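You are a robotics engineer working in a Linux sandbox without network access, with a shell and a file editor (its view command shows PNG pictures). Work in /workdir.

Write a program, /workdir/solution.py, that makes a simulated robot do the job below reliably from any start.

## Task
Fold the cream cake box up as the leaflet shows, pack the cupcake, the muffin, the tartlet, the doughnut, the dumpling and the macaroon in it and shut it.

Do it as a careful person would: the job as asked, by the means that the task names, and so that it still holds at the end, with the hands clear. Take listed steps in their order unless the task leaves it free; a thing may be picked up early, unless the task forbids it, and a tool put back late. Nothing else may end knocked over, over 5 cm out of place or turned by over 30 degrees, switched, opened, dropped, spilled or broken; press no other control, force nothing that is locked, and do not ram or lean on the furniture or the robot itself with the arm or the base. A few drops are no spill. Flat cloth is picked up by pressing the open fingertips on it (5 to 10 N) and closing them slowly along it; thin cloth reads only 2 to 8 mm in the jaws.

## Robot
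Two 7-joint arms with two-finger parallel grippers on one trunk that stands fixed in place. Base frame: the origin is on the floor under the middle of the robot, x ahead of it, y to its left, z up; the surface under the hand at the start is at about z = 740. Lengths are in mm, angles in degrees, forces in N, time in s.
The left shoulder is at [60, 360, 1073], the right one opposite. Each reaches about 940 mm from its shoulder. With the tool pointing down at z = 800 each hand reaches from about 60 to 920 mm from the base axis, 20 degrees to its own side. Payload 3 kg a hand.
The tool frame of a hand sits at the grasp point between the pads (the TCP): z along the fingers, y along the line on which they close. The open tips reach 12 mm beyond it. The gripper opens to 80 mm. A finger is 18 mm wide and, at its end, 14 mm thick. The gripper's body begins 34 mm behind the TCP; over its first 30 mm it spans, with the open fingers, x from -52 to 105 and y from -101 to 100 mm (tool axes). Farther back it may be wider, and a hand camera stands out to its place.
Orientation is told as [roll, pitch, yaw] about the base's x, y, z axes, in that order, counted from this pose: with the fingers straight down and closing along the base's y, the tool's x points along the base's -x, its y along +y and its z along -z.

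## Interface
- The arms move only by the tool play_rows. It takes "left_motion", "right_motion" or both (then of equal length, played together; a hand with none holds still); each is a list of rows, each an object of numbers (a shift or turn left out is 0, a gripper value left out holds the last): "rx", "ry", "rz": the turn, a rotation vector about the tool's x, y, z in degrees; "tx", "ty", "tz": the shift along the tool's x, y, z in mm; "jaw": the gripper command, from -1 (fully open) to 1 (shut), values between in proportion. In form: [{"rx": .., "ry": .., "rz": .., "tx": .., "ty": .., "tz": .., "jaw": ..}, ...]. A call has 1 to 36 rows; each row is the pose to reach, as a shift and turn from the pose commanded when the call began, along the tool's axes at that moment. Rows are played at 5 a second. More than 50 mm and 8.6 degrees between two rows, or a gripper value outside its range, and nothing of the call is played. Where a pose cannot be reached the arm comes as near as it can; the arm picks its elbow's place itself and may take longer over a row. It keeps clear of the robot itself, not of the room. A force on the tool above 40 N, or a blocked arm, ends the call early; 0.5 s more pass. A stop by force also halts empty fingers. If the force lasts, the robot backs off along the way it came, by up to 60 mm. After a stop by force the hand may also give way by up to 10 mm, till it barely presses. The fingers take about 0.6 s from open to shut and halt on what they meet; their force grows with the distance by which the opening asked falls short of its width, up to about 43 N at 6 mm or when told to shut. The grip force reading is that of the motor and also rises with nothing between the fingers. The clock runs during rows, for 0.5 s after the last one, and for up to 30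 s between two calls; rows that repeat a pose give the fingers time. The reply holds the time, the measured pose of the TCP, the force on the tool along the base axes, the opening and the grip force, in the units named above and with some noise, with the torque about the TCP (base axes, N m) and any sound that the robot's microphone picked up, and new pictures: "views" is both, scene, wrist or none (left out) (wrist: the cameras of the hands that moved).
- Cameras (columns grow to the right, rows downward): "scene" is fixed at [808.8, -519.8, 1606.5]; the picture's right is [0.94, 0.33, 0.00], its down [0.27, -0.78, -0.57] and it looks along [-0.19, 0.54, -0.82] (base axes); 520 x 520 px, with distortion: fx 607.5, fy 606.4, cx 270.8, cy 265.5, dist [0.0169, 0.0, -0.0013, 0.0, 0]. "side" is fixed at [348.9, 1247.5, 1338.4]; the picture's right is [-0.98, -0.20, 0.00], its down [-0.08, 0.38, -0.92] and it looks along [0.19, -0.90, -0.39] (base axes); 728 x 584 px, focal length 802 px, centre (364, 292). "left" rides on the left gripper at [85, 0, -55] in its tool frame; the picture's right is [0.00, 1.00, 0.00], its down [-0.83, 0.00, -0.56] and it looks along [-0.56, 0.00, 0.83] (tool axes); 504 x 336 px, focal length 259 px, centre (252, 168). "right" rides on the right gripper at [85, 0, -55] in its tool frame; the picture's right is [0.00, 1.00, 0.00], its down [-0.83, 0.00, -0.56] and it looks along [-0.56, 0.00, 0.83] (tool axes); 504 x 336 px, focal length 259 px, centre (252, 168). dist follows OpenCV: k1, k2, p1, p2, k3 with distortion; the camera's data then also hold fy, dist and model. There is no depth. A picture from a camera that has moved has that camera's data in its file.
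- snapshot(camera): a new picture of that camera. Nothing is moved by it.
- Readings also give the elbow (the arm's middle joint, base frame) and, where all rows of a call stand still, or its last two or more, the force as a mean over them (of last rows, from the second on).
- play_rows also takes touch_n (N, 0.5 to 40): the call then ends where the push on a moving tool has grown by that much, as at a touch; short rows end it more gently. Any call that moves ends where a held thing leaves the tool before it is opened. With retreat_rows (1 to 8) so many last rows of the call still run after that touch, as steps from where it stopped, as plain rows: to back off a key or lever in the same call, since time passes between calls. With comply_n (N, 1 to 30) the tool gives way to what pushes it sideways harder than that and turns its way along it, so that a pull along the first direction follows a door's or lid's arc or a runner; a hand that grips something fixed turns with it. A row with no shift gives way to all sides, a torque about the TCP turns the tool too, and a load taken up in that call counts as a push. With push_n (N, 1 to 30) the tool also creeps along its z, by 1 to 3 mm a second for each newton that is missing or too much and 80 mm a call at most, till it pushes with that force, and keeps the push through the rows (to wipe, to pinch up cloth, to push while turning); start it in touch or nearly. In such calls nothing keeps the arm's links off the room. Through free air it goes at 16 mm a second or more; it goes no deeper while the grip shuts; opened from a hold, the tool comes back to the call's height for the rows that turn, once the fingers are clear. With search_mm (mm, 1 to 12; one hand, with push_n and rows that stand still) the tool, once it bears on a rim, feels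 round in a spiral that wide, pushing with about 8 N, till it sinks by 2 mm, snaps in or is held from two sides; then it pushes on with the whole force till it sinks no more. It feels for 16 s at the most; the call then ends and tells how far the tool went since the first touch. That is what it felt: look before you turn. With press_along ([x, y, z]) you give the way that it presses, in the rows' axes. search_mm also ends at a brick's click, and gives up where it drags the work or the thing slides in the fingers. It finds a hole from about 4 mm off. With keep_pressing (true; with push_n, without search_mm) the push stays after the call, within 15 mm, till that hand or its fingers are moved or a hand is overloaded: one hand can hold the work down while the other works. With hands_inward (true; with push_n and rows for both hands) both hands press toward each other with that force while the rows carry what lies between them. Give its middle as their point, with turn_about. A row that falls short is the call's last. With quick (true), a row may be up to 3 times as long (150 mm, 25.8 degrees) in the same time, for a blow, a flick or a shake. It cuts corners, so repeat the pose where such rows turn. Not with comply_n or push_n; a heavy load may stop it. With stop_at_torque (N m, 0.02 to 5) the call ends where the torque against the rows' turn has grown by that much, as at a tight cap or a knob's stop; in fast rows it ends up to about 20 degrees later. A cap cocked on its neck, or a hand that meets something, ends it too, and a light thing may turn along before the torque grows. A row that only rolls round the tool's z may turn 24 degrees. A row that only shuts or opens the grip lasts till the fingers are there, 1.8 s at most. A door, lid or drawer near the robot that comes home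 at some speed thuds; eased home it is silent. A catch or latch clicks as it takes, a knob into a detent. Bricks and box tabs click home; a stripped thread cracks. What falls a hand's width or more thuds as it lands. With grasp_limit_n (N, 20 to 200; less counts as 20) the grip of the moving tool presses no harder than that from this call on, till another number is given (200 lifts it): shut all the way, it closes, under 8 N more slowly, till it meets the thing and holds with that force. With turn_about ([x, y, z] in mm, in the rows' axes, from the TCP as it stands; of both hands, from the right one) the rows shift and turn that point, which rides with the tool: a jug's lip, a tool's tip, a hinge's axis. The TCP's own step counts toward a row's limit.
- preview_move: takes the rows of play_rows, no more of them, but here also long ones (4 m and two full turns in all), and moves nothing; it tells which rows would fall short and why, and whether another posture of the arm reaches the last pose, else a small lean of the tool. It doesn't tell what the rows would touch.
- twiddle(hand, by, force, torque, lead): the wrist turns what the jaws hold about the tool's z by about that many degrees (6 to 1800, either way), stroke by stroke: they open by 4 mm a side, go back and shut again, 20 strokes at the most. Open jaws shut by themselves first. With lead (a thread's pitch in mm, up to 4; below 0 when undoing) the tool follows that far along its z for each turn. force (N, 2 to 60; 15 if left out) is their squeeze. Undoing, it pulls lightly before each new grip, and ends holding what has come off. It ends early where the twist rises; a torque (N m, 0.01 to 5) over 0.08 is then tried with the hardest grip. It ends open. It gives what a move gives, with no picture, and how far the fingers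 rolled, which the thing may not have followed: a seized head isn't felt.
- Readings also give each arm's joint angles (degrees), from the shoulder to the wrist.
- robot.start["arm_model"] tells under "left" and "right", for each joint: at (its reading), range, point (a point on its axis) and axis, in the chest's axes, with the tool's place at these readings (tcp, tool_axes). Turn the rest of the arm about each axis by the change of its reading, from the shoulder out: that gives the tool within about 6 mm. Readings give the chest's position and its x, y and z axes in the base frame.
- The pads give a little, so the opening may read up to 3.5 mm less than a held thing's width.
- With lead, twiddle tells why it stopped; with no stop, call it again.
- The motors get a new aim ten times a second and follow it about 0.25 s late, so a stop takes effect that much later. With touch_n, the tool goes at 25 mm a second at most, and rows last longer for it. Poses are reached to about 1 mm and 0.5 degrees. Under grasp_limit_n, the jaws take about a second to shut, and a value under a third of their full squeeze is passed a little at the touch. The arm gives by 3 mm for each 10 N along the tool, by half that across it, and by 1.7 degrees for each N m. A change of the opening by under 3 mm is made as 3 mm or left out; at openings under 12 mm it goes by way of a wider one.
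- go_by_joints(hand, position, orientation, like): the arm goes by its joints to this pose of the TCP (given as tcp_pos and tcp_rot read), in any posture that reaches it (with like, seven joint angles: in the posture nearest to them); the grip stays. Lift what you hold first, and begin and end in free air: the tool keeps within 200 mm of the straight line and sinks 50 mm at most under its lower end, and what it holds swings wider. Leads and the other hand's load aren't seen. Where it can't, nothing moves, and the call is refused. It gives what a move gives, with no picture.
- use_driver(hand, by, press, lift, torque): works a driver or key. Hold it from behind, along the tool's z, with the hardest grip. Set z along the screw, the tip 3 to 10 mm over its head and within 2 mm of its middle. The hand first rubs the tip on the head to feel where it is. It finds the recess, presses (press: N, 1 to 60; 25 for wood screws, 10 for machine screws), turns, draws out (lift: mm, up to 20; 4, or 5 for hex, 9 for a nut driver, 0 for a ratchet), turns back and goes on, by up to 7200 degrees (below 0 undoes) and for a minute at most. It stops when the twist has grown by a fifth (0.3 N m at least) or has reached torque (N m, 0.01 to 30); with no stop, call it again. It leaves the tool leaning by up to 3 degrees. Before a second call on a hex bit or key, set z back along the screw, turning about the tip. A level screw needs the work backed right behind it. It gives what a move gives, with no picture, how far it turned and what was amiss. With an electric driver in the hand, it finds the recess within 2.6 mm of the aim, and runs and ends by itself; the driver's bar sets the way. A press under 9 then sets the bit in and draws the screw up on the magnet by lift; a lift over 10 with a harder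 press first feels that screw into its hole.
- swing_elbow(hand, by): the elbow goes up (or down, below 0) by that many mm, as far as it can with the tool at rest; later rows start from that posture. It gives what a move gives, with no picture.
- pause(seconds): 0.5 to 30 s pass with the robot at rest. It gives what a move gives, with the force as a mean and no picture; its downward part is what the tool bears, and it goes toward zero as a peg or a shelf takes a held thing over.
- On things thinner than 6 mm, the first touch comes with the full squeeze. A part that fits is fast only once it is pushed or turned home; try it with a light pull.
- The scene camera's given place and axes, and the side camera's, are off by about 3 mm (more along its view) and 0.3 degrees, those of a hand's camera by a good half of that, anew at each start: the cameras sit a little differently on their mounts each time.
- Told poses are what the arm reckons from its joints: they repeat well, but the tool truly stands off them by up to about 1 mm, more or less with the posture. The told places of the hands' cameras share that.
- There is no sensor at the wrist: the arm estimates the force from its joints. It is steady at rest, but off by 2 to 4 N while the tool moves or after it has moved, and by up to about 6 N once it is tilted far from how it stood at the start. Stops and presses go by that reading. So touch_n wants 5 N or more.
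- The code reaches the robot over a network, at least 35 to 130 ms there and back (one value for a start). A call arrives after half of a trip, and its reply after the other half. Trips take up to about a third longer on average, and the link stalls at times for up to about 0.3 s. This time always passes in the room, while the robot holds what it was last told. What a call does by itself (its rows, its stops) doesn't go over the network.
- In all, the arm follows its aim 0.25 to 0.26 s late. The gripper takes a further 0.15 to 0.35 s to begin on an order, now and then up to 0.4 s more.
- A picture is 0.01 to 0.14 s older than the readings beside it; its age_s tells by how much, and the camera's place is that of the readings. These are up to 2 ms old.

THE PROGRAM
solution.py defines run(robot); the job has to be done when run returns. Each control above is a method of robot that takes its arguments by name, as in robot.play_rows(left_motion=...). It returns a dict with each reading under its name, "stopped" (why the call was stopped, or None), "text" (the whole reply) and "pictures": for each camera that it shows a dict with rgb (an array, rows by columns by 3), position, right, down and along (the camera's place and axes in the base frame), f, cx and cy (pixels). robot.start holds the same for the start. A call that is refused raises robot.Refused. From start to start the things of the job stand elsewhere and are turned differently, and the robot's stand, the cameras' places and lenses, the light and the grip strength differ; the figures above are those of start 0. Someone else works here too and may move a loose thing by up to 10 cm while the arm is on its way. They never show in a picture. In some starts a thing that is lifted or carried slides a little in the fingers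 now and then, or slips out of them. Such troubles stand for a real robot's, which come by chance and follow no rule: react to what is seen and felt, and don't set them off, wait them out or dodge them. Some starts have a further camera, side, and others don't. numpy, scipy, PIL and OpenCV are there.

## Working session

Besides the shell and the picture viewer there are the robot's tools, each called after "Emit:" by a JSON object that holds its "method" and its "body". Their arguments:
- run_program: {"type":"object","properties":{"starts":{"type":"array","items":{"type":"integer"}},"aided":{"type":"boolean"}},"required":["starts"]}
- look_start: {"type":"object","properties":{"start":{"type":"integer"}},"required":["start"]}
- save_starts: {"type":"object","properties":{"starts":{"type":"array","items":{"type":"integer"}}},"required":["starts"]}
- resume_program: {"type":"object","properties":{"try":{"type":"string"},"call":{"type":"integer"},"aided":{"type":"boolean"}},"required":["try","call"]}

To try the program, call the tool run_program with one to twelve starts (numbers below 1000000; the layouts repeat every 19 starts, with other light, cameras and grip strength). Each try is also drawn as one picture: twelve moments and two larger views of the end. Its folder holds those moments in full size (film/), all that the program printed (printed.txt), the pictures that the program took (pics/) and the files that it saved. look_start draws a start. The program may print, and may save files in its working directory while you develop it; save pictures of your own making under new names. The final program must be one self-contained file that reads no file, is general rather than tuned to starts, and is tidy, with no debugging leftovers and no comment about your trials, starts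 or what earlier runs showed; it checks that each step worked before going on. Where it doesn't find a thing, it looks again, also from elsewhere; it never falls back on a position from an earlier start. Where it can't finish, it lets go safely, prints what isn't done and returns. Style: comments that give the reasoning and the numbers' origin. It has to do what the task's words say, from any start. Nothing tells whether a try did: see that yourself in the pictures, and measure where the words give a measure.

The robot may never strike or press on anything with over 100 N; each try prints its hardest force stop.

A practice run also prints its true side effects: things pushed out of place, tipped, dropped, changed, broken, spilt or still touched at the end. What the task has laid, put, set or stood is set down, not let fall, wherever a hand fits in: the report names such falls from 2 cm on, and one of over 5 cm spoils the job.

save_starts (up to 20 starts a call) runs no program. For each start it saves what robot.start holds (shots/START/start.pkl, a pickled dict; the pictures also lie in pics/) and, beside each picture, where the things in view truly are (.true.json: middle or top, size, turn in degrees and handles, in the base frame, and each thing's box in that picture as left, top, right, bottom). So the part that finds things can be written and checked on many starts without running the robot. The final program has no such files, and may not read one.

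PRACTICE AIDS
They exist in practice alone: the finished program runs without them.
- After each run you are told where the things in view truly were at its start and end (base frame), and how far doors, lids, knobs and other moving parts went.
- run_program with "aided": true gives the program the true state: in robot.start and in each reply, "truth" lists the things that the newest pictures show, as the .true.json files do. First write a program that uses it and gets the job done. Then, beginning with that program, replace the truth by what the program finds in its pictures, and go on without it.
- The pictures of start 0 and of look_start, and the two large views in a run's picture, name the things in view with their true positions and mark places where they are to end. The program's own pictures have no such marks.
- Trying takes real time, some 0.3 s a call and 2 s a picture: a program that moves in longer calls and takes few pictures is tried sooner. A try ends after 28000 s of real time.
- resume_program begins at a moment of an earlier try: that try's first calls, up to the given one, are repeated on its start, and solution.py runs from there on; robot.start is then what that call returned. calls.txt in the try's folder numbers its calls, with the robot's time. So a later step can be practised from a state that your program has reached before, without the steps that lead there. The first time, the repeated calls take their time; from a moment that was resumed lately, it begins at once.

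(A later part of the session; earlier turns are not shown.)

Emit:
{"method": "run_program", "body": {"starts": [304,305,306,308,310,311,312,313,314,316,317,321]}}

```text
start 304: the program ran to its end; ended at 1509 s after 954 calls; force stops 0; side effects: none; picture: runs/140_start304/film.png
truly, at the start (base frame, mm): cream cake box middle [572.0, 117.0, 741.0], turned 1.0 degrees; cupcake middle [590.0, -228.0, 754.0], turned -3.0 degrees; cream cake box inside top [572.0, 119.0, 743.0], turned 1.0 degrees; muffin middle [719.0, -254.0, 755.0], turned -153.0 degrees; tartlet middle [611.0, -96.0, 752.0], turned 5.0 degrees; doughnut middle [448.0, -168.0, 754.0], turned 89.0 degrees; dumpling middle [528.0, -154.0, 755.0], turned -11.0 degrees; macaroon middle [733.0, -76.0, 755.0], turned 81.0 degrees; cream cake box back wall middle [570.0, 215.0, 741.0], turned to -0.0 degrees (shut 90.0, open 0.0); cream cake box left back ear middle [450.0, 212.0, 741.0], turned to 0.0 degrees (shut 90.0, open 0.0); cream cake box lid middle [569.0, 308.0, 741.0], turned to 0.0 degrees (shut 90.0, open 0.0); cream cake box left side middle [452.0, 115.0, 741.0], turned to 0.0 degrees (shut 90.0, open 0.0); cream cake box left lid wing middle [458.0, 309.0, 741.0], turned to 0.0 degrees (shut 90.0, open 0.0); cream cake box right back ear middle [691.0, 217.0, 741.0], turned to 0.0 degrees (shut 90.0, open 0.0); cream cake box right lid wing middle [679.0, 313.0, 741.0], turned to 0.0 degrees (shut 90.0, open 0.0); cream cake box right side middle [693.0, 119.0, 741.0], turned to 0.0 degrees (shut 90.0, open 0.0)
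truly, at the end (base frame, mm): cream cake box middle [549.0, 143.0, 741.0], turned -3.0 degrees; cupcake middle [598.0, 119.0, 757.0], turned -3.0 degrees; cream cake box inside top [549.0, 145.0, 743.0], turned -3.0 degrees; muffin middle [497.0, 127.0, 758.0], turned -153.0 degrees; tartlet middle [548.0, 175.0, 755.0], turned 5.0 degrees; doughnut middle [546.0, 122.0, 757.0], turned 89.0 degrees; dumpling middle [492.0, 179.0, 758.0], turned -12.0 degrees; macaroon middle [604.0, 174.0, 758.0], turned 80.0 degrees; cream cake box back wall middle [554.0, 221.0, 763.0], turned to 87.2 degrees (shut 90.0, open 0.0); cream cake box left back ear middle [479.0, 221.0, 763.0], turned to 89.3 degrees (shut 90.0, open 0.0); cream cake box right back ear middle [628.0, 213.0, 763.0], turned to 89.3 degrees (shut 90.0, open 0.0); cream cake box lid middle [550.0, 150.0, 782.0], turned to 95.1 degrees (shut 90.0, open 0.0); cream cake box left lid wing middle [455.0, 153.0, 765.0], turned to 89.6 degrees (shut 90.0, open 0.0); cream cake box right lid wing middle [645.0, 143.0, 765.0], turned to 87.7 degrees (shut 90.0, open 0.0); cream cake box left side middle [450.0, 149.0, 763.0], turned to 89.6 degrees (shut 90.0, open 0.0); cream cake box right side middle [648.0, 138.0, 763.0], turned to 89.6 degrees (shut 90.0, open 0.0)
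truly, parts that move: cream cake box back wall turns from 90 (shut) to 0 (open) degrees: -0 at the start, -0.1 to 90.6 on the way, 87.2 at the end; cream cake box left back ear turns from 90 (shut) to 0 (open) degrees: 0 at the start, -50.5 to 142.4 on the way, 89.3 at the end; cream cake box lid turns from 90 (shut) to 0 (open) degrees: 0 at the start, -2.2 to 95.1 on the way, 95.1 at the end; cream cake box left side turns from 90 (shut) to 0 (open) degrees: 0 at the start, 0 to 152.1 on the way, 89.6 at the end; cream cake box left lid wing turns from 90 (shut) to 0 (open) degrees: 0 at the start, 0 to 162.2 on the way, 89.6 at the end; cream cake box right back ear turns from 90 (shut) to 0 (open) degrees: 0 at the start, -23.9 to 140.7 on the way, 89.3 at the end; cream cake box right lid wing turns from 90 (shut) to 0 (open) degrees: 0 at the start, 0 to 157 on the way, 87.7 at the end; cream cake box right side turns from 90 (shut) to 0 (open) degrees: 0 at the start, 0 to 153.1 on the way, 89.6 at the end
Setback: the pastry has been moved
The box is folded, packed and shut.

start 305: the program ran to its end; ended at 1373 s after 844 calls; force stops 0; side effects: none; picture: runs/140_start305/film.png
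truly, at the start (base frame, mm): cream cake box middle [552.0, 118.0, 741.0], turned -9.0 degrees; cupcake middle [383.0, -326.0, 754.0], turned -102.0 degrees; cream cake box inside top [552.0, 120.0, 743.0], turned -9.0 degrees; muffin middle [615.0, -231.0, 755.0], turned 43.0 degrees; tartlet middle [656.0, -146.0, 752.0], turned -150.0 degrees; doughnut middle [534.0, -325.0, 754.0], turned -160.0 degrees; dumpling middle [522.0, -151.0, 755.0], turned 54.0 degrees; macaroon middle [455.0, -370.0, 755.0], turned 89.0 degrees; cream cake box left side middle [433.0, 137.0, 741.0], turned to 0.0 degrees (shut 90.0, open 0.0); cream cake box front wall middle [537.0, 21.0, 741.0], turned to -0.0 degrees (shut 90.0, open 0.0); cream cake box back wall middle [568.0, 215.0, 741.0], turned to -0.0 degrees (shut 90.0, open 0.0); cream cake box wall top middle [533.0, -4.0, 741.0], turned to -0.0 degrees (shut 90.0, open 0.0); cream cake box left back ear middle [448.0, 233.0, 741.0], turned to 0.0 degrees (shut 90.0, open 0.0); cream cake box left front ear middle [417.0, 38.0, 741.0], turned to -0.0 degrees (shut 90.0, open 0.0); cream cake box right side middle [671.0, 99.0, 741.0], turned to 0.0 degrees (shut 90.0, open 0.0); cream cake box inner wall middle [529.0, -28.0, 741.0], turned to 0.0 degrees (shut 90.0, open 0.0)
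truly, at the end (base frame, mm): cream cake box middle [548.0, 125.0, 741.0], turned -6.0 degrees; cupcake middle [596.0, 99.0, 757.0], turned -101.0 degrees; cream cake box inside top [548.0, 126.0, 743.0], turned -6.0 degrees; muffin middle [497.0, 163.0, 758.0], turned 42.0 degrees; tartlet middle [605.0, 151.0, 755.0], turned -150.0 degrees; doughnut middle [544.0, 103.0, 757.0], turned -159.0 degrees; dumpling middle [548.0, 159.0, 758.0], turned 54.0 degrees; macaroon middle [490.0, 111.0, 758.0], turned 88.0 degrees; cream cake box back wall middle [556.0, 202.0, 763.0], turned to 87.1 degrees (shut 90.0, open 0.0); cream cake box left back ear middle [481.0, 206.0, 763.0], turned to 89.3 degrees (shut 90.0, open 0.0); cream cake box right back ear middle [630.0, 190.0, 763.0], turned to 89.3 degrees (shut 90.0, open 0.0); cream cake box lid middle [549.0, 132.0, 783.0], turned to 94.2 degrees (shut 90.0, open 0.0); cream cake box left lid wing middle [454.0, 139.0, 766.0], turned to 89.4 degrees (shut 90.0, open 0.0); cream cake box right lid wing middle [643.0, 119.0, 766.0], turned to 87.7 degrees (shut 90.0, open 0.0); cream cake box left side middle [449.0, 135.0, 763.0], turned to 89.4 degrees (shut 90.0, open 0.0); cream cake box right side middle [647.0, 114.0, 763.0], turned to 89.4 degrees (shut 90.0, open 0.0)
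truly, parts that move: cream cake box left side turns from 90 (shut) to 0 (open) degrees: 0 at the start, 0 to 152.5 on the way, 89.4 at the end; cream cake box front wall turns from 90 (shut) to 0 (open) degrees: -0 at the start, -0.1 to 90.6 on the way, 89.3 at the end; cream cake box back wall turns from 90 (shut) to 0 (open) degrees: -0 at the start, -0.1 to 90.6 on the way, 87.1 at the end; cream cake box wall top turns from 90 (shut) to 0 (open) degrees: -0 at the start, -0 to 98.6 on the way, 85.8 at the end; cream cake box left back ear turns from 90 (shut) to 0 (open) degrees: 0 at the start, -52 to 141.7 on the way, 89.3 at the end; cream cake box left front ear turns from 90 (shut) to 0 (open) degrees: -0 at the start, -52 to 128.9 on the way, 89.5 at the end; cream cake box right side turns from 90 (shut) to 0 (open) degrees: 0 at the start, 0 to 151.9 on the way, 89.4 at the end; cream cake box inner wall turns from 90 (shut) to 0 (open) degrees: 0 at the start, -1.4 to 108.9 on the way, 93.2 at the end
Setback: a pose was out of reach
Setback: a pose was out of reach
The box is folded, packed and shut.

start 306: the program ran to its end; ended at 1416 s after 892 calls; force stops 1, the hardest at 40 N; side effects: none; picture: runs/140_start306/film.png
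truly, at the start (base frame, mm): cream cake box middle [508.0, 101.0, 741.0], turned 3.0 degrees; cupcake middle [413.0, -88.0, 754.0], turned 136.0 degrees; cream cake box inside top [508.0, 102.0, 743.0], turned 3.0 degrees; muffin middle [713.0, -21.0, 755.0], turned 141.0 degrees; tartlet middle [433.0, -195.0, 752.0], turned -25.0 degrees; doughnut middle [570.0, -135.0, 754.0], turned 98.0 degrees; dumpling middle [720.0, 69.0, 755.0], turned 6.0 degrees; macaroon middle [654.0, -188.0, 755.0], turned 100.0 degrees; cream cake box back wall middle [503.0, 199.0, 741.0], turned to -0.0 degrees (shut 90.0, open 0.0); cream cake box lid middle [499.0, 292.0, 741.0], turned to 0.0 degrees (shut 90.0, open 0.0); cream cake box left back ear middle [383.0, 192.0, 741.0], turned to 0.0 degrees (shut 90.0, open 0.0); cream cake box right back ear middle [624.0, 204.0, 741.0], turned to 0.0 degrees (shut 90.0, open 0.0); cream cake box left side middle [388.0, 95.0, 741.0], turned to 0.0 degrees (shut 90.0, open 0.0); cream cake box right side middle [629.0, 107.0, 741.0], turned to 0.0 degrees (shut 90.0, open 0.0); cream cake box left lid wing middle [388.0, 289.0, 741.0], turned to 0.0 degrees (shut 90.0, open 0.0); cream cake box right lid wing middle [609.0, 300.0, 741.0], turned to 0.0 degrees (shut 90.0, open 0.0)
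truly, at the end (base frame, mm): cream cake box middle [536.0, 168.0, 741.0], turned -1.0 degrees; cupcake middle [476.0, 200.0, 757.0], turned 134.0 degrees; cream cake box inside top [536.0, 170.0, 743.0], turned -1.0 degrees; muffin middle [593.0, 198.0, 758.0], turned 140.0 degrees; tartlet middle [478.0, 149.0, 755.0], turned -26.0 degrees; doughnut middle [534.0, 147.0, 757.0], turned 98.0 degrees; dumpling middle [533.0, 202.0, 758.0], turned 5.0 degrees; macaroon middle [591.0, 145.0, 758.0], turned 100.0 degrees; cream cake box back wall middle [537.0, 246.0, 763.0], turned to 87.3 degrees (shut 90.0, open 0.0); cream cake box left back ear middle [463.0, 243.0, 763.0], turned to 89.3 degrees (shut 90.0, open 0.0); cream cake box right back ear middle [612.0, 240.0, 763.0], turned to 89.3 degrees (shut 90.0, open 0.0); cream cake box lid middle [536.0, 175.0, 782.0], turned to 95.0 degrees (shut 90.0, open 0.0); cream cake box right lid wing middle [630.0, 171.0, 765.0], turned to 93.2 degrees (shut 90.0, open 0.0); cream cake box left lid wing middle [442.0, 175.0, 765.0], turned to 90.4 degrees (shut 90.0, open 0.0); cream cake box left side middle [437.0, 170.0, 763.0], turned to 89.5 degrees (shut 90.0, open 0.0); cream cake box right side middle [635.0, 166.0, 763.0], turned to 89.5 degrees (shut 90.0, open 0.0)
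truly, parts that move: cream cake box back wall turns from 90 (shut) to 0 (open) degrees: -0 at the start, -0.1 to 90.6 on the way, 87.3 at the end; cream cake box lid turns from 90 (shut) to 0 (open) degrees: 0 at the start, -2.3 to 95 on the way, 95 at the end; cream cake box left back ear turns from 90 (shut) to 0 (open) degrees: 0 at the start, -59.2 to 142.9 on the way, 89.3 at the end; cream cake box right back ear turns from 90 (shut) to 0 (open) degrees: 0 at the start, -40.1 to 140.1 on the way, 89.3 at the end; cream cake box left side turns from 90 (shut) to 0 (open) degrees: 0 at the start, 0 to 154.6 on the way, 89.5 at the end; cream cake box right side turns from 90 (shut) to 0 (open) degrees: 0 at the start, 0 to 149.6 on the way, 89.5 at the end; cream cake box left lid wing turns from 90 (shut) to 0 (open) degrees: 0 at the start, 0 to 164.2 on the way, 90.4 at the end; cream cake box right lid wing turns from 90 (shut) to 0 (open) degrees: 0 at the start, 0 to 159.7 on the way, 93.2 at the end
Looking again: the arms were in a tangle
Setback: stopped in row 2 (right hand): the force on the tool passed its limit at 40 N (the readings are from after the stop); the commanded pose is now the measured one
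The box is folded, packed and shut.

start 308: the program ran to its end; ended at 1490 s after 936 calls; force stops 0; side effects: none; picture: runs/140_start308/film.png
truly, at the start (base frame, mm): cream cake box middle [584.0, 150.0, 741.0], turned 0.0 degrees; cupcake middle [465.0, -120.0, 754.0], turned 124.0 degrees; cream cake box inside top [584.0, 152.0, 743.0], turned 0.0 degrees; muffin middle [565.0, -83.0, 755.0], turned 15.0 degrees; tartlet middle [477.0, -212.0, 752.0], turned -88.0 degrees; doughnut middle [648.0, -83.0, 754.0], turned 21.0 degrees; dumpling middle [593.0, -291.0, 755.0], turned -113.0 degrees; macaroon middle [612.0, -189.0, 755.0], turned -29.0 degrees; cream cake box front wall middle [583.0, 52.0, 741.0], turned to -0.0 degrees (shut 90.0, open 0.0); cream cake box back wall middle [585.0, 249.0, 741.0], turned to -0.0 degrees (shut 90.0, open 0.0); cream cake box right side middle [705.0, 149.0, 741.0], turned to 0.0 degrees (shut 90.0, open 0.0); cream cake box wall top middle [583.0, 27.0, 741.0], turned to -0.0 degrees (shut 90.0, open 0.0); cream cake box left side middle [463.0, 151.0, 741.0], turned to 0.0 degrees (shut 90.0, open 0.0); cream cake box inner wall middle [583.0, 3.0, 741.0], turned to 0.0 degrees (shut 90.0, open 0.0); cream cake box right back ear middle [705.0, 247.0, 741.0], turned to 0.0 degrees (shut 90.0, open 0.0); cream cake box right front ear middle [704.0, 49.0, 741.0], turned to -0.0 degrees (shut 90.0, open 0.0)
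truly, at the end (base frame, mm): cream cake box middle [535.0, 164.0, 741.0], turned -4.0 degrees; cupcake middle [485.0, 198.0, 757.0], turned 132.0 degrees; cream cake box inside top [535.0, 165.0, 743.0], turned -4.0 degrees; muffin middle [537.0, 197.0, 758.0], turned 15.0 degrees; tartlet middle [586.0, 139.0, 755.0], turned -89.0 degrees; doughnut middle [592.0, 191.0, 757.0], turned 21.0 degrees; dumpling middle [478.0, 149.0, 758.0], turned -114.0 degrees; macaroon middle [534.0, 144.0, 758.0], turned -28.0 degrees; cream cake box back wall middle [541.0, 241.0, 763.0], turned to 87.7 degrees (shut 90.0, open 0.0); cream cake box right back ear middle [615.0, 231.0, 763.0], turned to 89.4 degrees (shut 90.0, open 0.0); cream cake box left back ear middle [466.0, 243.0, 763.0], turned to 89.4 degrees (shut 90.0, open 0.0); cream cake box lid middle [535.0, 170.0, 781.0], turned to 95.0 degrees (shut 90.0, open 0.0); cream cake box right lid wing middle [629.0, 161.0, 765.0], turned to 91.5 degrees (shut 90.0, open 0.0); cream cake box left lid wing middle [441.0, 176.0, 765.0], turned to 90.0 degrees (shut 90.0, open 0.0); cream cake box right side middle [634.0, 156.0, 763.0], turned to 89.6 degrees (shut 90.0, open 0.0); cream cake box left side middle [436.0, 171.0, 763.0], turned to 89.6 degrees (shut 90.0, open 0.0)
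truly, parts that move: cream cake box front wall turns from 90 (shut) to 0 (open) degrees: -0 at the start, -0.1 to 90.6 on the way, 89.3 at the end; cream cake box back wall turns from 90 (shut) to 0 (open) degrees: -0 at the start, -0.1 to 90.6 on the way, 87.7 at the end; cream cake box right side turns from 90 (shut) to 0 (open) degrees: 0 at the start, 0 to 146.5 on the way, 89.6 at the end; cream cake box wall top turns from 90 (shut) to 0 (open) degrees: -0 at the start, -0 to 98.7 on the way, 86.1 at the end; cream cake box left side turns from 90 (shut) to 0 (open) degrees: 0 at the start, 0 to 153.9 on the way, 89.6 at the end; cream cake box inner wall turns from 90 (shut) to 0 (open) degrees: 0 at the start, -1.5 to 103.7 on the way, 92.9 at the end; cream cake box right back ear turns from 90 (shut) to 0 (open) degrees: 0 at the start, -12.3 to 141.4 on the way, 89.4 at the end; cream cake box right front ear turns from 90 (shut) to 0 (open) degrees: -0 at the start, -27.9 to 128.8 on the way, 89.5 at the end
Setback: a pose was out of reach
Setback: the hands found no room at the front wall
Setback: the pastry has been moved
Setback: the box seems to have been moved
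The box is folded, packed and shut.

start 310: the program ran to its end; ended at 1606 s after 972 calls; force stops 1, the hardest at 45 N; side effects: none; picture: runs/140_start310/film.png
truly, at the start (base frame, mm): cream cake box middle [501.0, 270.0, 741.0], turned -22.0 degrees; cupcake middle [459.0, -41.0, 754.0], turned 129.0 degrees; cream cake box inside top [501.0, 272.0, 743.0], turned -22.0 degrees; muffin middle [471.0, -146.0, 755.0], turned 15.0 degrees; tartlet middle [559.0, 18.0, 752.0], turned -137.0 degrees; doughnut middle [638.0, -84.0, 754.0], turned -11.0 degrees; dumpling middle [680.0, 31.0, 755.0], turned -80.0 degrees; macaroon middle [550.0, -185.0, 755.0], turned 46.0 degrees; cream cake box right side middle [613.0, 225.0, 741.0], turned to 0.0 degrees (shut 90.0, open 0.0); cream cake box right back ear middle [649.0, 316.0, 741.0], turned to 0.0 degrees (shut 90.0, open 0.0); cream cake box right front ear middle [575.0, 132.0, 741.0], turned to -0.0 degrees (shut 90.0, open 0.0); cream cake box back wall middle [537.0, 361.0, 741.0], turned to -0.0 degrees (shut 90.0, open 0.0); cream cake box front wall middle [464.0, 179.0, 741.0], turned to -0.0 degrees (shut 90.0, open 0.0); cream cake box wall top middle [455.0, 156.0, 741.0], turned to -0.0 degrees (shut 90.0, open 0.0); cream cake box inner wall middle [446.0, 133.0, 741.0], turned to 0.0 degrees (shut 90.0, open 0.0); leaflet middle [845.0, 224.0, 873.0], turned -95.0 degrees
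truly, at the end (base frame, mm): cream cake box middle [496.0, 264.0, 741.0], turned -7.0 degrees; cupcake middle [442.0, 301.0, 757.0], turned 129.0 degrees; cream cake box inside top [497.0, 266.0, 743.0], turned -7.0 degrees; muffin middle [543.0, 235.0, 758.0], turned 16.0 degrees; tartlet middle [499.0, 294.0, 755.0], turned -136.0 degrees; doughnut middle [491.0, 239.0, 757.0], turned -11.0 degrees; dumpling middle [556.0, 288.0, 758.0], turned -79.0 degrees; macaroon middle [437.0, 249.0, 758.0], turned 47.0 degrees; cream cake box back wall middle [506.0, 341.0, 763.0], turned to 87.6 degrees (shut 90.0, open 0.0); cream cake box left back ear middle [431.0, 347.0, 763.0], turned to 89.4 degrees (shut 90.0, open 0.0); cream cake box right back ear middle [580.0, 328.0, 763.0], turned to 89.3 degrees (shut 90.0, open 0.0); cream cake box lid middle [497.0, 271.0, 782.0], turned to 94.6 degrees (shut 90.0, open 0.0); cream cake box left lid wing middle [403.0, 281.0, 765.0], turned to 90.3 degrees (shut 90.0, open 0.0); cream cake box right lid wing middle [590.0, 257.0, 765.0], turned to 91.4 degrees (shut 90.0, open 0.0); cream cake box left side middle [398.0, 277.0, 763.0], turned to 89.5 degrees (shut 90.0, open 0.0); cream cake box right side middle [595.0, 252.0, 763.0], turned to 89.5 degrees (shut 90.0, open 0.0)
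truly, parts that move: cream cake box right side turns from 90 (shut) to 0 (open) degrees: 0 at the start, 0 to 152.1 on the way, 89.5 at the end; cream cake box right back ear turns from 90 (shut) to 0 (open) degrees: 0 at the start, -22 to 141.4 on the way, 89.3 at the end; cream cake box right front ear turns from 90 (shut) to 0 (open) degrees: -0 at the start, -50 to 128.2 on the way, 89.5 at the end; cream cake box back wall turns from 90 (shut) to 0 (open) degrees: -0 at the start, -0.1 to 90.6 on the way, 87.6 at the end; cream cake box front wall turns from 90 (shut) to 0 (open) degrees: -0 at the start, -0.1 to 90.6 on the way, 89.3 at the end; cream cake box wall top turns from 90 (shut) to 0 (open) degrees: -0 at the start, -0 to 98.8 on the way, 84.6 at the end; cream cake box inner wall turns from 90 (shut) to 0 (open) degrees: 0 at the start, -1.4 to 105.9 on the way, 94.4 at the end; cream cake box left side turns from 90 (shut) to 0 (open) degrees: 0 at the start, 0 to 152.8 on the way, 89.5 at the end
Setback: stopped in row 1 (left hand): the arm was blocked (hand on something outside); the commanded pose is now the measured one
Looking again: the arms were in a tangle
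Setback: the box seems to have been moved
Setback: stopped in row 5 (left hand): the force on the tool passed its limit at 45 N (the readings are from after the stop); the commanded pose is now the measured one
Setback: the box seems to have been moved
The box is folded, packed and shut.

start 311: the program ran to its end; ended at 1678 s after 987 calls; force stops 6, the hardest at 40 N; side effects: none; picture: runs/140_start311/film.png
truly, at the start (base frame, mm): cream cake box middle [522.0, 244.0, 741.0], turned 43.0 degrees; cupcake middle [667.0, -93.0, 754.0], turned -30.0 degrees; cream cake box inside top [521.0, 246.0, 743.0], turned 43.0 degrees; muffin middle [632.0, 31.0, 755.0], turned 93.0 degrees; tartlet middle [407.0, 65.0, 752.0], turned 75.0 degrees; doughnut middle [481.0, -40.0, 754.0], turned 144.0 degrees; dumpling middle [573.0, -199.0, 755.0], turned 93.0 degrees; macaroon middle [563.0, -18.0, 755.0], turned -63.0 degrees; cream cake box back wall middle [455.0, 316.0, 741.0], turned to -0.0 degrees (shut 90.0, open 0.0); cream cake box left back ear middle [367.0, 233.0, 741.0], turned to 0.0 degrees (shut 90.0, open 0.0); cream cake box lid middle [391.0, 384.0, 741.0], turned to -0.0 degrees (shut 90.0, open 0.0); cream cake box left lid wing middle [308.0, 310.0, 741.0], turned to 0.0 degrees (shut 90.0, open 0.0); cream cake box left side middle [434.0, 162.0, 741.0], turned to 0.0 degrees (shut 90.0, open 0.0); cream cake box right back ear middle [543.0, 398.0, 741.0], turned to 0.0 degrees (shut 90.0, open 0.0); cream cake box right lid wing middle [470.0, 462.0, 741.0], turned to 0.0 degrees (shut 90.0, open 0.0); cream cake box right side middle [610.0, 327.0, 741.0], turned to 0.0 degrees (shut 90.0, open 0.0)
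truly, at the end (base frame, mm): cream cake box middle [473.0, 245.0, 741.0], turned -7.0 degrees; cupcake middle [521.0, 217.0, 757.0], turned -30.0 degrees; cream cake box inside top [473.0, 247.0, 743.0], turned -7.0 degrees; muffin middle [531.0, 271.0, 758.0], turned 95.0 degrees; tartlet middle [476.0, 277.0, 755.0], turned 76.0 degrees; doughnut middle [469.0, 222.0, 757.0], turned 145.0 degrees; dumpling middle [414.0, 230.0, 758.0], turned 93.0 degrees; macaroon middle [418.0, 284.0, 758.0], turned -62.0 degrees; cream cake box back wall middle [482.0, 322.0, 763.0], turned to 87.3 degrees (shut 90.0, open 0.0); cream cake box left back ear middle [407.0, 326.0, 763.0], turned to 89.5 degrees (shut 90.0, open 0.0); cream cake box right back ear middle [555.0, 309.0, 763.0], turned to 89.5 degrees (shut 90.0, open 0.0); cream cake box lid middle [474.0, 252.0, 781.0], turned to 95.4 degrees (shut 90.0, open 0.0); cream cake box left lid wing middle [380.0, 261.0, 765.0], turned to 90.5 degrees (shut 90.0, open 0.0); cream cake box right lid wing middle [568.0, 239.0, 765.0], turned to 87.5 degrees (shut 90.0, open 0.0); cream cake box left side middle [374.0, 256.0, 763.0], turned to 89.6 degrees (shut 90.0, open 0.0); cream cake box right side middle [571.0, 234.0, 763.0], turned to 89.6 degrees (shut 90.0, open 0.0)
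truly, parts that move: cream cake box back wall turns from 90 (shut) to 0 (open) degrees: -0 at the start, -0.3 to 90.6 on the way, 87.3 at the end; cream cake box left back ear turns from 90 (shut) to 0 (open) degrees: 0 at the start, -40.5 to 140.6 on the way, 89.5 at the end; cream cake box lid turns from 90 (shut) to 0 (open) degrees: -0 at the start, -2.1 to 95.4 on the way, 95.4 at the end; cream cake box left lid wing turns from 90 (shut) to 0 (open) degrees: 0 at the start, 0 to 164.1 on the way, 90.5 at the end; cream cake box left side turns from 90 (shut) to 0 (open) degrees: 0 at the start, -0.1 to 151.4 on the way, 89.6 at the end; cream cake box right back ear turns from 90 (shut) to 0 (open) degrees: 0 at the start, -41.6 to 140.6 on the way, 89.5 at the end; cream cake box right lid wing turns from 90 (shut) to 0 (open) degrees: 0 at the start, 0 to 158.2 on the way, 87.5 at the end; cream cake box right side turns from 90 (shut) to 0 (open) degrees: 0 at the start, 0 to 149.9 on the way, 89.6 at the end
Setback: stopped in row 22 (left hand): the force on the tool passed its limit at 40 N (the readings are from after the stop); the commanded pose is now the measured one
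Setback: stopped in row 2 (left hand): the force on the tool passed its limit at 40 N (the readings are from after the stop); the commanded pose is now the measured one
Setback: stopped in row 4 (left hand): the force on the tool passed its limit at 40 N (the readings are from after the stop); the commanded pose is now the measured one
Setback: stopped in row 26 (left hand): the force on the tool passed its limit at 40 N (the readings are from after the stop); the commanded pose is now the measured one
Setback: the hands found no room at the left back ear
Setback: stopped in row 17 (left hand): the force on the tool passed its limit at 40 N (the readings are from after the stop); the commanded pose is now the measured one
Setback: stopped in row 3 (right hand): the force on the tool passed its limit at 40 N (the readings are from after the stop); the commanded pose is now the measured one
The box is folded, packed and shut.

start 312: the program ran to its end; ended at 1524 s after 894 calls; force stops 0; side effects: none; picture: runs/140_start312/film.png
truly, at the start (base frame, mm): cream cake box middle [662.0, 133.0, 741.0], turned -3.0 degrees; cupcake middle [519.0, -62.0, 754.0], turned -92.0 degrees; cream cake box inside top [663.0, 135.0, 743.0], turned -3.0 degrees; muffin middle [491.0, -217.0, 755.0], turned 9.0 degrees; tartlet middle [425.0, -32.0, 752.0], turned 10.0 degrees; doughnut middle [654.0, -116.0, 754.0], turned -1.0 degrees; dumpling middle [582.0, -167.0, 755.0], turned -97.0 degrees; macaroon middle [710.0, -196.0, 755.0], turned 151.0 degrees; cream cake box back wall middle [667.0, 232.0, 741.0], turned to -0.0 degrees (shut 90.0, open 0.0); cream cake box left back ear middle [547.0, 236.0, 741.0], turned to 0.0 degrees (shut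 90.0, open 0.0); cream cake box left side middle [542.0, 139.0, 741.0], turned to 0.0 degrees (shut 90.0, open 0.0); cream cake box left lid wing middle [560.0, 332.0, 741.0], turned to 0.0 degrees (shut 90.0, open 0.0); cream cake box lid middle [671.0, 325.0, 741.0], turned to 0.0 degrees (shut 90.0, open 0.0); cream cake box right back ear middle [787.0, 226.0, 741.0], turned to 0.0 degrees (shut 90.0, open 0.0); cream cake box front wall middle [658.0, 35.0, 741.0], turned to -0.0 degrees (shut 90.0, open 0.0); cream cake box left front ear middle [538.0, 39.0, 741.0], turned to -0.0 degrees (shut 90.0, open 0.0)
truly, at the end (base frame, mm): cream cake box middle [581.0, 125.0, 741.0], turned -1.0 degrees; cupcake middle [582.0, 159.0, 757.0], turned -92.0 degrees; cream cake box inside top [581.0, 127.0, 743.0], turned -1.0 degrees; muffin middle [635.0, 102.0, 758.0], turned 9.0 degrees; tartlet middle [637.0, 156.0, 755.0], turned 10.0 degrees; doughnut middle [528.0, 159.0, 757.0], turned -2.0 degrees; dumpling middle [528.0, 107.0, 758.0], turned -96.0 degrees; macaroon middle [585.0, 108.0, 758.0], turned 151.0 degrees; cream cake box back wall middle [583.0, 203.0, 763.0], turned to 87.1 degrees (shut 90.0, open 0.0); cream cake box left back ear middle [508.0, 201.0, 763.0], turned to 89.5 degrees (shut 90.0, open 0.0); cream cake box right back ear middle [658.0, 197.0, 763.0], turned to 89.5 degrees (shut 90.0, open 0.0); cream cake box lid middle [581.0, 132.0, 783.0], turned to 93.9 degrees (shut 90.0, open 0.0); cream cake box left lid wing middle [487.0, 132.0, 767.0], turned to 90.1 degrees (shut 90.0, open 0.0); cream cake box right lid wing middle [676.0, 128.0, 767.0], turned to 88.6 degrees (shut 90.0, open 0.0); cream cake box left side middle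 [482.0, 128.0, 763.0], turned to 89.3 degrees (shut 90.0, open 0.0); cream cake box right side middle [680.0, 123.0, 763.0], turned to 89.3 degrees (shut 90.0, open 0.0)
truly, parts that move: cream cake box back wall turns from 90 (shut) to 0 (open) degrees: -0 at the start, -0.3 to 90.6 on the way, 87.1 at the end; cream cake box left back ear turns from 90 (shut) to 0 (open) degrees: 0 at the start, -39.4 to 140.4 on the way, 89.5 at the end; cream cake box left side turns from 90 (shut) to 0 (open) degrees: 0 at the start, 0 to 151.1 on the way, 89.3 at the end; cream cake box left lid wing turns from 90 (shut) to 0 (open) degrees: 0 at the start, 0 to 161.6 on the way, 90.1 at the end; cream cake box lid turns from 90 (shut) to 0 (open) degrees: 0 at the start, -2.3 to 93.9 on the way, 93.9 at the end; cream cake box right back ear turns from 90 (shut) to 0 (open) degrees: 0 at the start, -34.4 to 138.3 on the way, 89.5 at the end; cream cake box front wall turns from 90 (shut) to 0 (open) degrees: -0 at the start, -0.1 to 90.6 on the way, 89.3 at the end; cream cake box left front ear turns from 90 (shut) to 0 (open) degrees: -0 at the start, -38.8 to 129.7 on the way, 89.5 at the end
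Setback: the pastry has been moved
The box is folded, packed and shut.

start 313: the program ran to its end; ended at 1725 s after 1004 calls; force stops 1, the hardest at 55 N; side effects: none; picture: runs/140_start313/film.png
truly, at the start (base frame, mm): cream cake box middle [585.0, 302.0, 741.0], turned 24.0 degrees; cupcake middle [536.0, -37.0, 754.0], turned 132.0 degrees; cream cake box inside top [584.0, 303.0, 743.0], turned 24.0 degrees; muffin middle [455.0, -47.0, 755.0], turned 56.0 degrees; tartlet middle [660.0, -173.0, 752.0], turned 0.0 degrees; doughnut middle [452.0, 59.0, 754.0], turned -134.0 degrees; dumpling middle [669.0, -23.0, 755.0], turned -82.0 degrees; macaroon middle [581.0, 64.0, 755.0], turned 101.0 degrees; cream cake box back wall middle [544.0, 391.0, 741.0], turned to -0.0 degrees (shut 90.0, open 0.0); cream cake box right side middle [695.0, 352.0, 741.0], turned to 0.0 degrees (shut 90.0, open 0.0); cream cake box right back ear middle [654.0, 440.0, 741.0], turned to 0.0 degrees (shut 90.0, open 0.0); cream cake box front wall middle [626.0, 212.0, 741.0], turned to -0.0 degrees (shut 90.0, open 0.0); cream cake box right front ear middle [736.0, 260.0, 741.0], turned to -0.0 degrees (shut 90.0, open 0.0); cream cake box wall top middle [636.0, 190.0, 741.0], turned to -0.0 degrees (shut 90.0, open 0.0); cream cake box left side middle [475.0, 252.0, 741.0], turned to 0.0 degrees (shut 90.0, open 0.0); cream cake box lid middle [506.0, 476.0, 741.0], turned to -0.0 degrees (shut 90.0, open 0.0)
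truly, at the end (base frame, mm): cream cake box middle [546.0, 220.0, 741.0], turned -4.0 degrees; cupcake middle [493.0, 255.0, 757.0], turned 132.0 degrees; cream cake box inside top [546.0, 222.0, 743.0], turned -4.0 degrees; muffin middle [597.0, 195.0, 758.0], turned 56.0 degrees; tartlet middle [492.0, 203.0, 755.0], turned 0.0 degrees; doughnut middle [601.0, 246.0, 757.0], turned -149.0 degrees; dumpling middle [545.0, 201.0, 758.0], turned -82.0 degrees; macaroon middle [548.0, 254.0, 758.0], turned 101.0 degrees; cream cake box back wall middle [551.0, 297.0, 763.0], turned to 87.2 degrees (shut 90.0, open 0.0); cream cake box left back ear middle [477.0, 299.0, 763.0], turned to 89.5 degrees (shut 90.0, open 0.0); cream cake box right back ear middle [626.0, 288.0, 763.0], turned to 89.5 degrees (shut 90.0, open 0.0); cream cake box lid middle [546.0, 227.0, 782.0], turned to 94.6 degrees (shut 90.0, open 0.0); cream cake box left lid wing middle [452.0, 231.0, 766.0], turned to 89.9 degrees (shut 90.0, open 0.0); cream cake box right lid wing middle [639.0, 218.0, 766.0], turned to 93.9 degrees (shut 90.0, open 0.0); cream cake box left side middle [447.0, 227.0, 763.0], turned to 89.5 degrees (shut 90.0, open 0.0); cream cake box right side middle [645.0, 213.0, 763.0], turned to 89.5 degrees (shut 90.0, open 0.0)
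truly, parts that move: cream cake box back wall turns from 90 (shut) to 0 (open) degrees: -0 at the start, -0.1 to 90.6 on the way, 87.2 at the end; cream cake box right side turns from 90 (shut) to 0 (open) degrees: 0 at the start, 0 to 148.2 on the way, 89.5 at the end; cream cake box right back ear turns from 90 (shut) to 0 (open) degrees: 0 at the start, -34.5 to 142 on the way, 89.5 at the end; cream cake box front wall turns from 90 (shut) to 0 (open) degrees: -0 at the start, -0.1 to 90.6 on the way, 89.3 at the end; cream cake box right front ear turns from 90 (shut) to 0 (open) degrees: -0 at the start, -34.5 to 127.2 on the way, 89.5 at the end; cream cake box wall top turns from 90 (shut) to 0 (open) degrees: -0 at the start, -0 to 99 on the way, 82.9 at the end; cream cake box left side turns from 90 (shut) to 0 (open) degrees: 0 at the start, 0 to 153.2 on the way, 89.5 at the end; cream cake box lid turns from 90 (shut) to 0 (open) degrees: -0 at the start, -2.1 to 94.6 on the way, 94.6 at the end
Setback: the hands found no room at the right front ear
Setback: the hands found no room at the front wall
Setback: a pose was out of reach
Setback: a pose was out of reach
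Setback: the hands found no room at the front wall
Setback: a pose was out of reach
Setback: a pose was out of reach
Setback: the hands found no room at the front wall
Setback: stopped in row 3 (left hand): the force on the tool passed its limit at 55 N (the readings are from after the stop); the commanded pose is now the measured one
The box is folded, packed and shut.

start 314: the program ran to its end; ended at 1639 s after 1028 calls; force stops 0; side effects: none; picture: runs/140_start314/film.png
truly, at the start (base frame, mm): cream cake box middle [636.0, 64.0, 741.0], turned -12.0 degrees; cupcake middle [492.0, -150.0, 754.0], turned -154.0 degrees; cream cake box inside top [637.0, 65.0, 743.0], turned -12.0 degrees; muffin middle [591.0, -185.0, 755.0], turned -128.0 degrees; tartlet middle [471.0, -275.0, 752.0], turned 101.0 degrees; doughnut middle [559.0, -358.0, 754.0], turned 46.0 degrees; dumpling middle [818.0, -194.0, 755.0], turned 92.0 degrees; macaroon middle [716.0, -247.0, 755.0], turned -104.0 degrees; cream cake box left side middle [518.0, 89.0, 741.0], turned to 0.0 degrees (shut 90.0, open 0.0); cream cake box left front ear middle [497.0, -9.0, 741.0], turned to -0.0 degrees (shut 90.0, open 0.0); cream cake box left back ear middle [539.0, 184.0, 741.0], turned to 0.0 degrees (shut 90.0, open 0.0); cream cake box front wall middle [615.0, -33.0, 741.0], turned to -0.0 degrees (shut 90.0, open 0.0); cream cake box wall top middle [610.0, -57.0, 741.0], turned to -0.0 degrees (shut 90.0, open 0.0); cream cake box inner wall middle [605.0, -81.0, 741.0], turned to 0.0 degrees (shut 90.0, open 0.0); cream cake box back wall middle [657.0, 160.0, 741.0], turned to -0.0 degrees (shut 90.0, open 0.0); cream cake box left lid wing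 middle [569.0, 277.0, 741.0], turned to 0.0 degrees (shut 90.0, open 0.0)
truly, at the end (base frame, mm): cream cake box middle [637.0, 123.0, 741.0], turned -4.0 degrees; cupcake middle [689.0, 150.0, 757.0], turned -154.0 degrees; cream cake box inside top [637.0, 125.0, 743.0], turned -4.0 degrees; muffin middle [638.0, 156.0, 758.0], turned -128.0 degrees; tartlet middle [688.0, 97.0, 755.0], turned 102.0 degrees; doughnut middle [581.0, 105.0, 757.0], turned 46.0 degrees; dumpling middle [584.0, 161.0, 758.0], turned 93.0 degrees; macaroon middle [635.0, 103.0, 758.0], turned -105.0 degrees; cream cake box back wall middle [643.0, 201.0, 763.0], turned to 87.3 degrees (shut 90.0, open 0.0); cream cake box left back ear middle [568.0, 203.0, 763.0], turned to 89.3 degrees (shut 90.0, open 0.0); cream cake box right back ear middle [717.0, 191.0, 763.0], turned to 89.3 degrees (shut 90.0, open 0.0); cream cake box lid middle [638.0, 130.0, 782.0], turned to 94.8 degrees (shut 90.0, open 0.0); cream cake box left lid wing middle [543.0, 136.0, 765.0], turned to 89.9 degrees (shut 90.0, open 0.0); cream cake box right lid wing middle [731.0, 121.0, 765.0], turned to 91.1 degrees (shut 90.0, open 0.0); cream cake box left side middle [538.0, 131.0, 763.0], turned to 89.5 degrees (shut 90.0, open 0.0); cream cake box right side middle [736.0, 116.0, 763.0], turned to 89.5 degrees (shut 90.0, open 0.0)
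truly, parts that move: cream cake box left side turns from 90 (shut) to 0 (open) degrees: 0 at the start, 0 to 150.8 on the way, 89.5 at the end; cream cake box left front ear turns from 90 (shut) to 0 (open) degrees: -0 at the start, -37.7 to 130.5 on the way, 89.5 at the end; cream cake box left back ear turns from 90 (shut) to 0 (open) degrees: 0 at the start, -38.2 to 142 on the way, 89.3 at the end; cream cake box front wall turns from 90 (shut) to 0 (open) degrees: -0 at the start, -0 to 90.4 on the way, 89.3 at the end; cream cake box wall top turns from 90 (shut) to 0 (open) degrees: -0 at the start, -0 to 98.5 on the way, 84.7 at the end; cream cake box inner wall turns from 90 (shut) to 0 (open) degrees: 0 at the start, -1.4 to 104.5 on the way, 94.3 at the end; cream cake box back wall turns from 90 (shut) to 0 (open) degrees: -0 at the start, -0.1 to 90.6 on the way, 87.3 at the end; cream cake box left lid wing turns from 90 (shut) to 0 (open) degrees: 0 at the start, 0 to 156.7 on the way, 89.9 at the end
Setback: the hands found no room at the left side
Setback: a pose was out of reach
The box is folded, packed and shut.

start 316: the program ran to its end; ended at 1503 s after 946 calls; force stops 0; side effects: none; picture: runs/140_start316/film.png
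truly, at the start (base frame, mm): cream cake box middle [446.0, 203.0, 741.0], turned 10.0 degrees; cupcake middle [546.0, -21.0, 754.0], turned -180.0 degrees; cream cake box inside top [446.0, 205.0, 743.0], turned 10.0 degrees; muffin middle [700.0, -76.0, 755.0], turned -105.0 degrees; tartlet middle [432.0, -41.0, 752.0], turned 107.0 degrees; doughnut middle [639.0, 24.0, 754.0], turned -96.0 degrees; dumpling middle [374.0, -175.0, 755.0], turned -96.0 degrees; macaroon middle [512.0, -107.0, 755.0], turned -8.0 degrees; leaflet middle [757.0, 306.0, 873.0], turned -88.0 degrees; cream cake box right side middle [565.0, 223.0, 741.0], turned to 0.0 degrees (shut 90.0, open 0.0); cream cake box right back ear middle [549.0, 319.0, 741.0], turned to 0.0 degrees (shut 90.0, open 0.0); cream cake box right front ear middle [582.0, 124.0, 741.0], turned to -0.0 degrees (shut 90.0, open 0.0); cream cake box right lid wing middle [523.0, 413.0, 741.0], turned to 0.0 degrees (shut 90.0, open 0.0); cream cake box back wall middle [430.0, 300.0, 741.0], turned to -0.0 degrees (shut 90.0, open 0.0); cream cake box front wall middle [463.0, 106.0, 741.0], turned to -0.0 degrees (shut 90.0, open 0.0); cream cake box wall top middle [467.0, 82.0, 741.0], turned to -0.0 degrees (shut 90.0, open 0.0)
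truly, at the end (base frame, mm): cream cake box middle [468.0, 194.0, 741.0], turned 3.0 degrees; cupcake middle [521.0, 227.0, 757.0], turned 180.0 degrees; cream cake box inside top [468.0, 195.0, 743.0], turned 3.0 degrees; muffin middle [524.0, 170.0, 758.0], turned -106.0 degrees; tartlet middle [468.0, 225.0, 755.0], turned 108.0 degrees; doughnut middle [413.0, 221.0, 757.0], turned -111.0 degrees; dumpling middle [419.0, 170.0, 758.0], turned -96.0 degrees; macaroon middle [469.0, 174.0, 758.0], turned -9.0 degrees; cream cake box back wall middle [465.0, 271.0, 763.0], turned to 87.2 degrees (shut 90.0, open 0.0); cream cake box left back ear middle [390.0, 263.0, 763.0], turned to 89.4 degrees (shut 90.0, open 0.0); cream cake box right back ear middle [539.0, 271.0, 763.0], turned to 89.4 degrees (shut 90.0, open 0.0); cream cake box lid middle [468.0, 201.0, 782.0], turned to 95.1 degrees (shut 90.0, open 0.0); cream cake box left lid wing middle [374.0, 194.0, 765.0], turned to 90.6 degrees (shut 90.0, open 0.0); cream cake box right lid wing middle [562.0, 203.0, 765.0], turned to 92.3 degrees (shut 90.0, open 0.0); cream cake box left side middle [369.0, 189.0, 763.0], turned to 89.6 degrees (shut 90.0, open 0.0); cream cake box right side middle [567.0, 198.0, 763.0], turned to 89.6 degrees (shut 90.0, open 0.0)
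truly, parts that move: cream cake box right side turns from 90 (shut) to 0 (open) degrees: 0 at the start, 0 to 148.6 on the way, 89.6 at the end; cream cake box right back ear turns from 90 (shut) to 0 (open) degrees: 0 at the start, -15.3 to 141.5 on the way, 89.4 at the end; cream cake box right front ear turns from 90 (shut) to 0 (open) degrees: -0 at the start, -36.1 to 129.1 on the way, 89.5 at the end; cream cake box right lid wing turns from 90 (shut) to 0 (open) degrees: 0 at the start, 0 to 159.5 on the way, 92.3 at the end; cream cake box back wall turns from 90 (shut) to 0 (open) degrees: -0 at the start, -0.2 to 90.6 on the way, 87.2 at the end; cream cake box front wall turns from 90 (shut) to 0 (open) degrees: -0 at the start, -0.1 to 90.6 on the way, 89.3 at the end; cream cake box wall top turns from 90 (shut) to 0 (open) degrees: -0 at the start, -0 to 98.6 on the way, 87.6 at the end; cream cake box left back ear turns from 90 (shut) to 0 (open) degrees: 0 at the start, -52.3 to 141.8 on the way, 89.4 at the end
Setback: the pastry is not in the fingers
The box is folded, packed and shut.

start 317: the program ran to its end; ended at 1405 s after 786 calls; force stops 0; side effects: none; picture: runs/140_start317/film.png
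truly, at the start (base frame, mm): cream cake box middle [542.0, 266.0, 741.0], turned 20.0 degrees; cupcake middle [765.0, 52.0, 754.0], turned -128.0 degrees; cream cake box inside top [541.0, 267.0, 743.0], turned 20.0 degrees; muffin middle [559.0, -162.0, 755.0], turned -108.0 degrees; tartlet middle [483.0, 46.0, 752.0], turned 27.0 degrees; doughnut middle [751.0, -133.0, 754.0], turned 15.0 degrees; dumpling middle [629.0, -8.0, 755.0], turned -81.0 degrees; macaroon middle [670.0, -116.0, 755.0], turned -106.0 degrees; cream cake box right side middle [656.0, 306.0, 741.0], turned to 0.0 degrees (shut 90.0, open 0.0); cream cake box right back ear middle [622.0, 398.0, 741.0], turned to 0.0 degrees (shut 90.0, open 0.0); cream cake box right front ear middle [689.0, 212.0, 741.0], turned to -0.0 degrees (shut 90.0, open 0.0); cream cake box back wall middle [509.0, 358.0, 741.0], turned to -0.0 degrees (shut 90.0, open 0.0); cream cake box front wall middle [575.0, 173.0, 741.0], turned to -0.0 degrees (shut 90.0, open 0.0); cream cake box wall top middle [584.0, 150.0, 741.0], turned to -0.0 degrees (shut 90.0, open 0.0); cream cake box inner wall middle [592.0, 127.0, 741.0], turned to 0.0 degrees (shut 90.0, open 0.0); cream cake box right lid wing middle [581.0, 486.0, 741.0], turned to 0.0 degrees (shut 90.0, open 0.0)
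truly, at the end (base frame, mm): cream cake box middle [530.0, 195.0, 741.0], turned -5.0 degrees; cupcake middle [482.0, 230.0, 757.0], turned -128.0 degrees; cream cake box inside top [530.0, 197.0, 743.0], turned -5.0 degrees; muffin middle [582.0, 170.0, 758.0], turned -108.0 degrees; tartlet middle [534.0, 227.0, 755.0], turned 28.0 degrees; doughnut middle [477.0, 177.0, 757.0], turned 16.0 degrees; dumpling middle [590.0, 222.0, 758.0], turned -80.0 degrees; macaroon middle [529.0, 176.0, 758.0], turned -108.0 degrees; cream cake box back wall middle [537.0, 273.0, 763.0], turned to 87.2 degrees (shut 90.0, open 0.0); cream cake box left back ear middle [462.0, 275.0, 763.0], turned to 89.4 degrees (shut 90.0, open 0.0); cream cake box right back ear middle [611.0, 261.0, 763.0], turned to 89.4 degrees (shut 90.0, open 0.0); cream cake box lid middle [530.0, 202.0, 782.0], turned to 95.0 degrees (shut 90.0, open 0.0); cream cake box left lid wing middle [436.0, 209.0, 765.0], turned to 89.8 degrees (shut 90.0, open 0.0); cream cake box right lid wing middle [624.0, 191.0, 765.0], turned to 91.2 degrees (shut 90.0, open 0.0); cream cake box left side middle [431.0, 204.0, 763.0], turned to 89.5 degrees (shut 90.0, open 0.0); cream cake box right side middle [628.0, 186.0, 763.0], turned to 89.5 degrees (shut 90.0, open 0.0)
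truly, parts that move: cream cake box right side turns from 90 (shut) to 0 (open) degrees: 0 at the start, 0 to 150.2 on the way, 89.5 at the end; cream cake box right back ear turns from 90 (shut) to 0 (open) degrees: 0 at the start, -42.7 to 140.3 on the way, 89.4 at the end; cream cake box right front ear turns from 90 (shut) to 0 (open) degrees: -0 at the start, -42.7 to 129.5 on the way, 89.5 at the end; cream cake box back wall turns from 90 (shut) to 0 (open) degrees: -0 at the start, -0.1 to 90.6 on the way, 87.2 at the end; cream cake box front wall turns from 90 (shut) to 0 (open) degrees: -0 at the start, -0 to 90.6 on the way, 89.3 at the end; cream cake box wall top turns from 90 (shut) to 0 (open) degrees: -0 at the start, -0 to 98.4 on the way, 84.6 at the end; cream cake box inner wall turns from 90 (shut) to 0 (open) degrees: 0 at the start, -1.4 to 107.9 on the way, 94.4 at the end; cream cake box right lid wing turns from 90 (shut) to 0 (open) degrees: 0 at the start, 0 to 162.7 on the way, 91.2 at the end
The box is folded, packed and shut.

start 321: the program ran to its end; ended at 1644 s after 938 calls; force stops 1, the hardest at 40 N; side effects: none; picture: runs/140_start321/film.png
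truly, at the start (base frame, mm): cream cake box middle [511.0, 198.0, 741.0], turned -24.0 degrees; cupcake middle [442.0, -12.0, 754.0], turned 152.0 degrees; cream cake box inside top [511.0, 200.0, 743.0], turned -24.0 degrees; muffin middle [583.0, -163.0, 755.0], turned 16.0 degrees; tartlet middle [620.0, -23.0, 752.0], turned -40.0 degrees; doughnut middle [417.0, -118.0, 754.0], turned -134.0 degrees; dumpling middle [597.0, -240.0, 755.0], turned 65.0 degrees; macaroon middle [729.0, -96.0, 755.0], turned 49.0 degrees; cream cake box right back ear middle [660.0, 239.0, 741.0], turned to 0.0 degrees (shut 90.0, open 0.0); cream cake box right side middle [621.0, 150.0, 741.0], turned to 0.0 degrees (shut 90.0, open 0.0); cream cake box back wall middle [550.0, 288.0, 741.0], turned to -0.0 degrees (shut 90.0, open 0.0); cream cake box right lid wing middle [690.0, 331.0, 741.0], turned to 0.0 degrees (shut 90.0, open 0.0); cream cake box lid middle [587.0, 373.0, 741.0], turned to 0.0 degrees (shut 90.0, open 0.0); cream cake box right front ear middle [581.0, 58.0, 741.0], turned to -0.0 degrees (shut 90.0, open 0.0); leaflet middle [894.0, 133.0, 873.0], turned -86.0 degrees; cream cake box front wall middle [471.0, 108.0, 741.0], turned to -0.0 degrees (shut 90.0, open 0.0)
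truly, at the end (base frame, mm): cream cake box middle [505.0, 234.0, 741.0], turned -9.0 degrees; cupcake middle [511.0, 266.0, 757.0], turned 151.0 degrees; cream cake box inside top [505.0, 236.0, 743.0], turned -9.0 degrees; muffin middle [553.0, 201.0, 758.0], turned 17.0 degrees; tartlet middle [564.0, 254.0, 755.0], turned -40.0 degrees; doughnut middle [458.0, 271.0, 757.0], turned -135.0 degrees; dumpling middle [449.0, 223.0, 758.0], turned 65.0 degrees; macaroon middle [503.0, 214.0, 758.0], turned 49.0 degrees; cream cake box back wall middle [517.0, 311.0, 763.0], turned to 87.3 degrees (shut 90.0, open 0.0); cream cake box right back ear middle [590.0, 295.0, 763.0], turned to 89.4 degrees (shut 90.0, open 0.0); cream cake box left back ear middle [443.0, 319.0, 763.0], turned to 89.4 degrees (shut 90.0, open 0.0); cream cake box lid middle [506.0, 241.0, 781.0], turned to 95.4 degrees (shut 90.0, open 0.0); cream cake box right lid wing middle [598.0, 224.0, 765.0], turned to 92.8 degrees (shut 90.0, open 0.0); cream cake box left lid wing middle [412.0, 255.0, 765.0], turned to 89.9 degrees (shut 90.0, open 0.0); cream cake box right side middle [602.0, 218.0, 763.0], turned to 89.6 degrees (shut 90.0, open 0.0); cream cake box left side middle [407.0, 251.0, 763.0], turned to 89.6 degrees (shut 90.0, open 0.0)
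truly, parts that move: cream cake box right back ear turns from 90 (shut) to 0 (open) degrees: 0 at the start, -16.1 to 141.2 on the way, 89.4 at the end; cream cake box right side turns from 90 (shut) to 0 (open) degrees: 0 at the start, 0 to 148.7 on the way, 89.6 at the end; cream cake box back wall turns from 90 (shut) to 0 (open) degrees: -0 at the start, -0.1 to 90.6 on the way, 87.3 at the end; cream cake box right lid wing turns from 90 (shut) to 0 (open) degrees: 0 at the start, 0 to 162.6 on the way, 92.8 at the end; cream cake box lid turns from 90 (shut) to 0 (open) degrees: 0 at the start, -2.1 to 95.4 on the way, 95.4 at the end; cream cake box right front ear turns from 90 (shut) to 0 (open) degrees: -0 at the start, -36.9 to 128.1 on the way, 89.5 at the end; cream cake box front wall turns from 90 (shut) to 0 (open) degrees: -0 at the start, -0 to 90.6 on the way, 89.3 at the end; cream cake box left side turns from 90 (shut) to 0 (open) degrees: 0 at the start, 0 to 153.4 on the way, 89.6 at the end
Setback: a pose was out of reach
Setback: stopped in row 9 (left hand): the force on the tool passed its limit at 40 N (the readings are from after the stop); the commanded pose is now the measured one
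Setback: the hands found no room at the front wall
Setback: the place in the box is taken
The box is folded, packed and shut.
```

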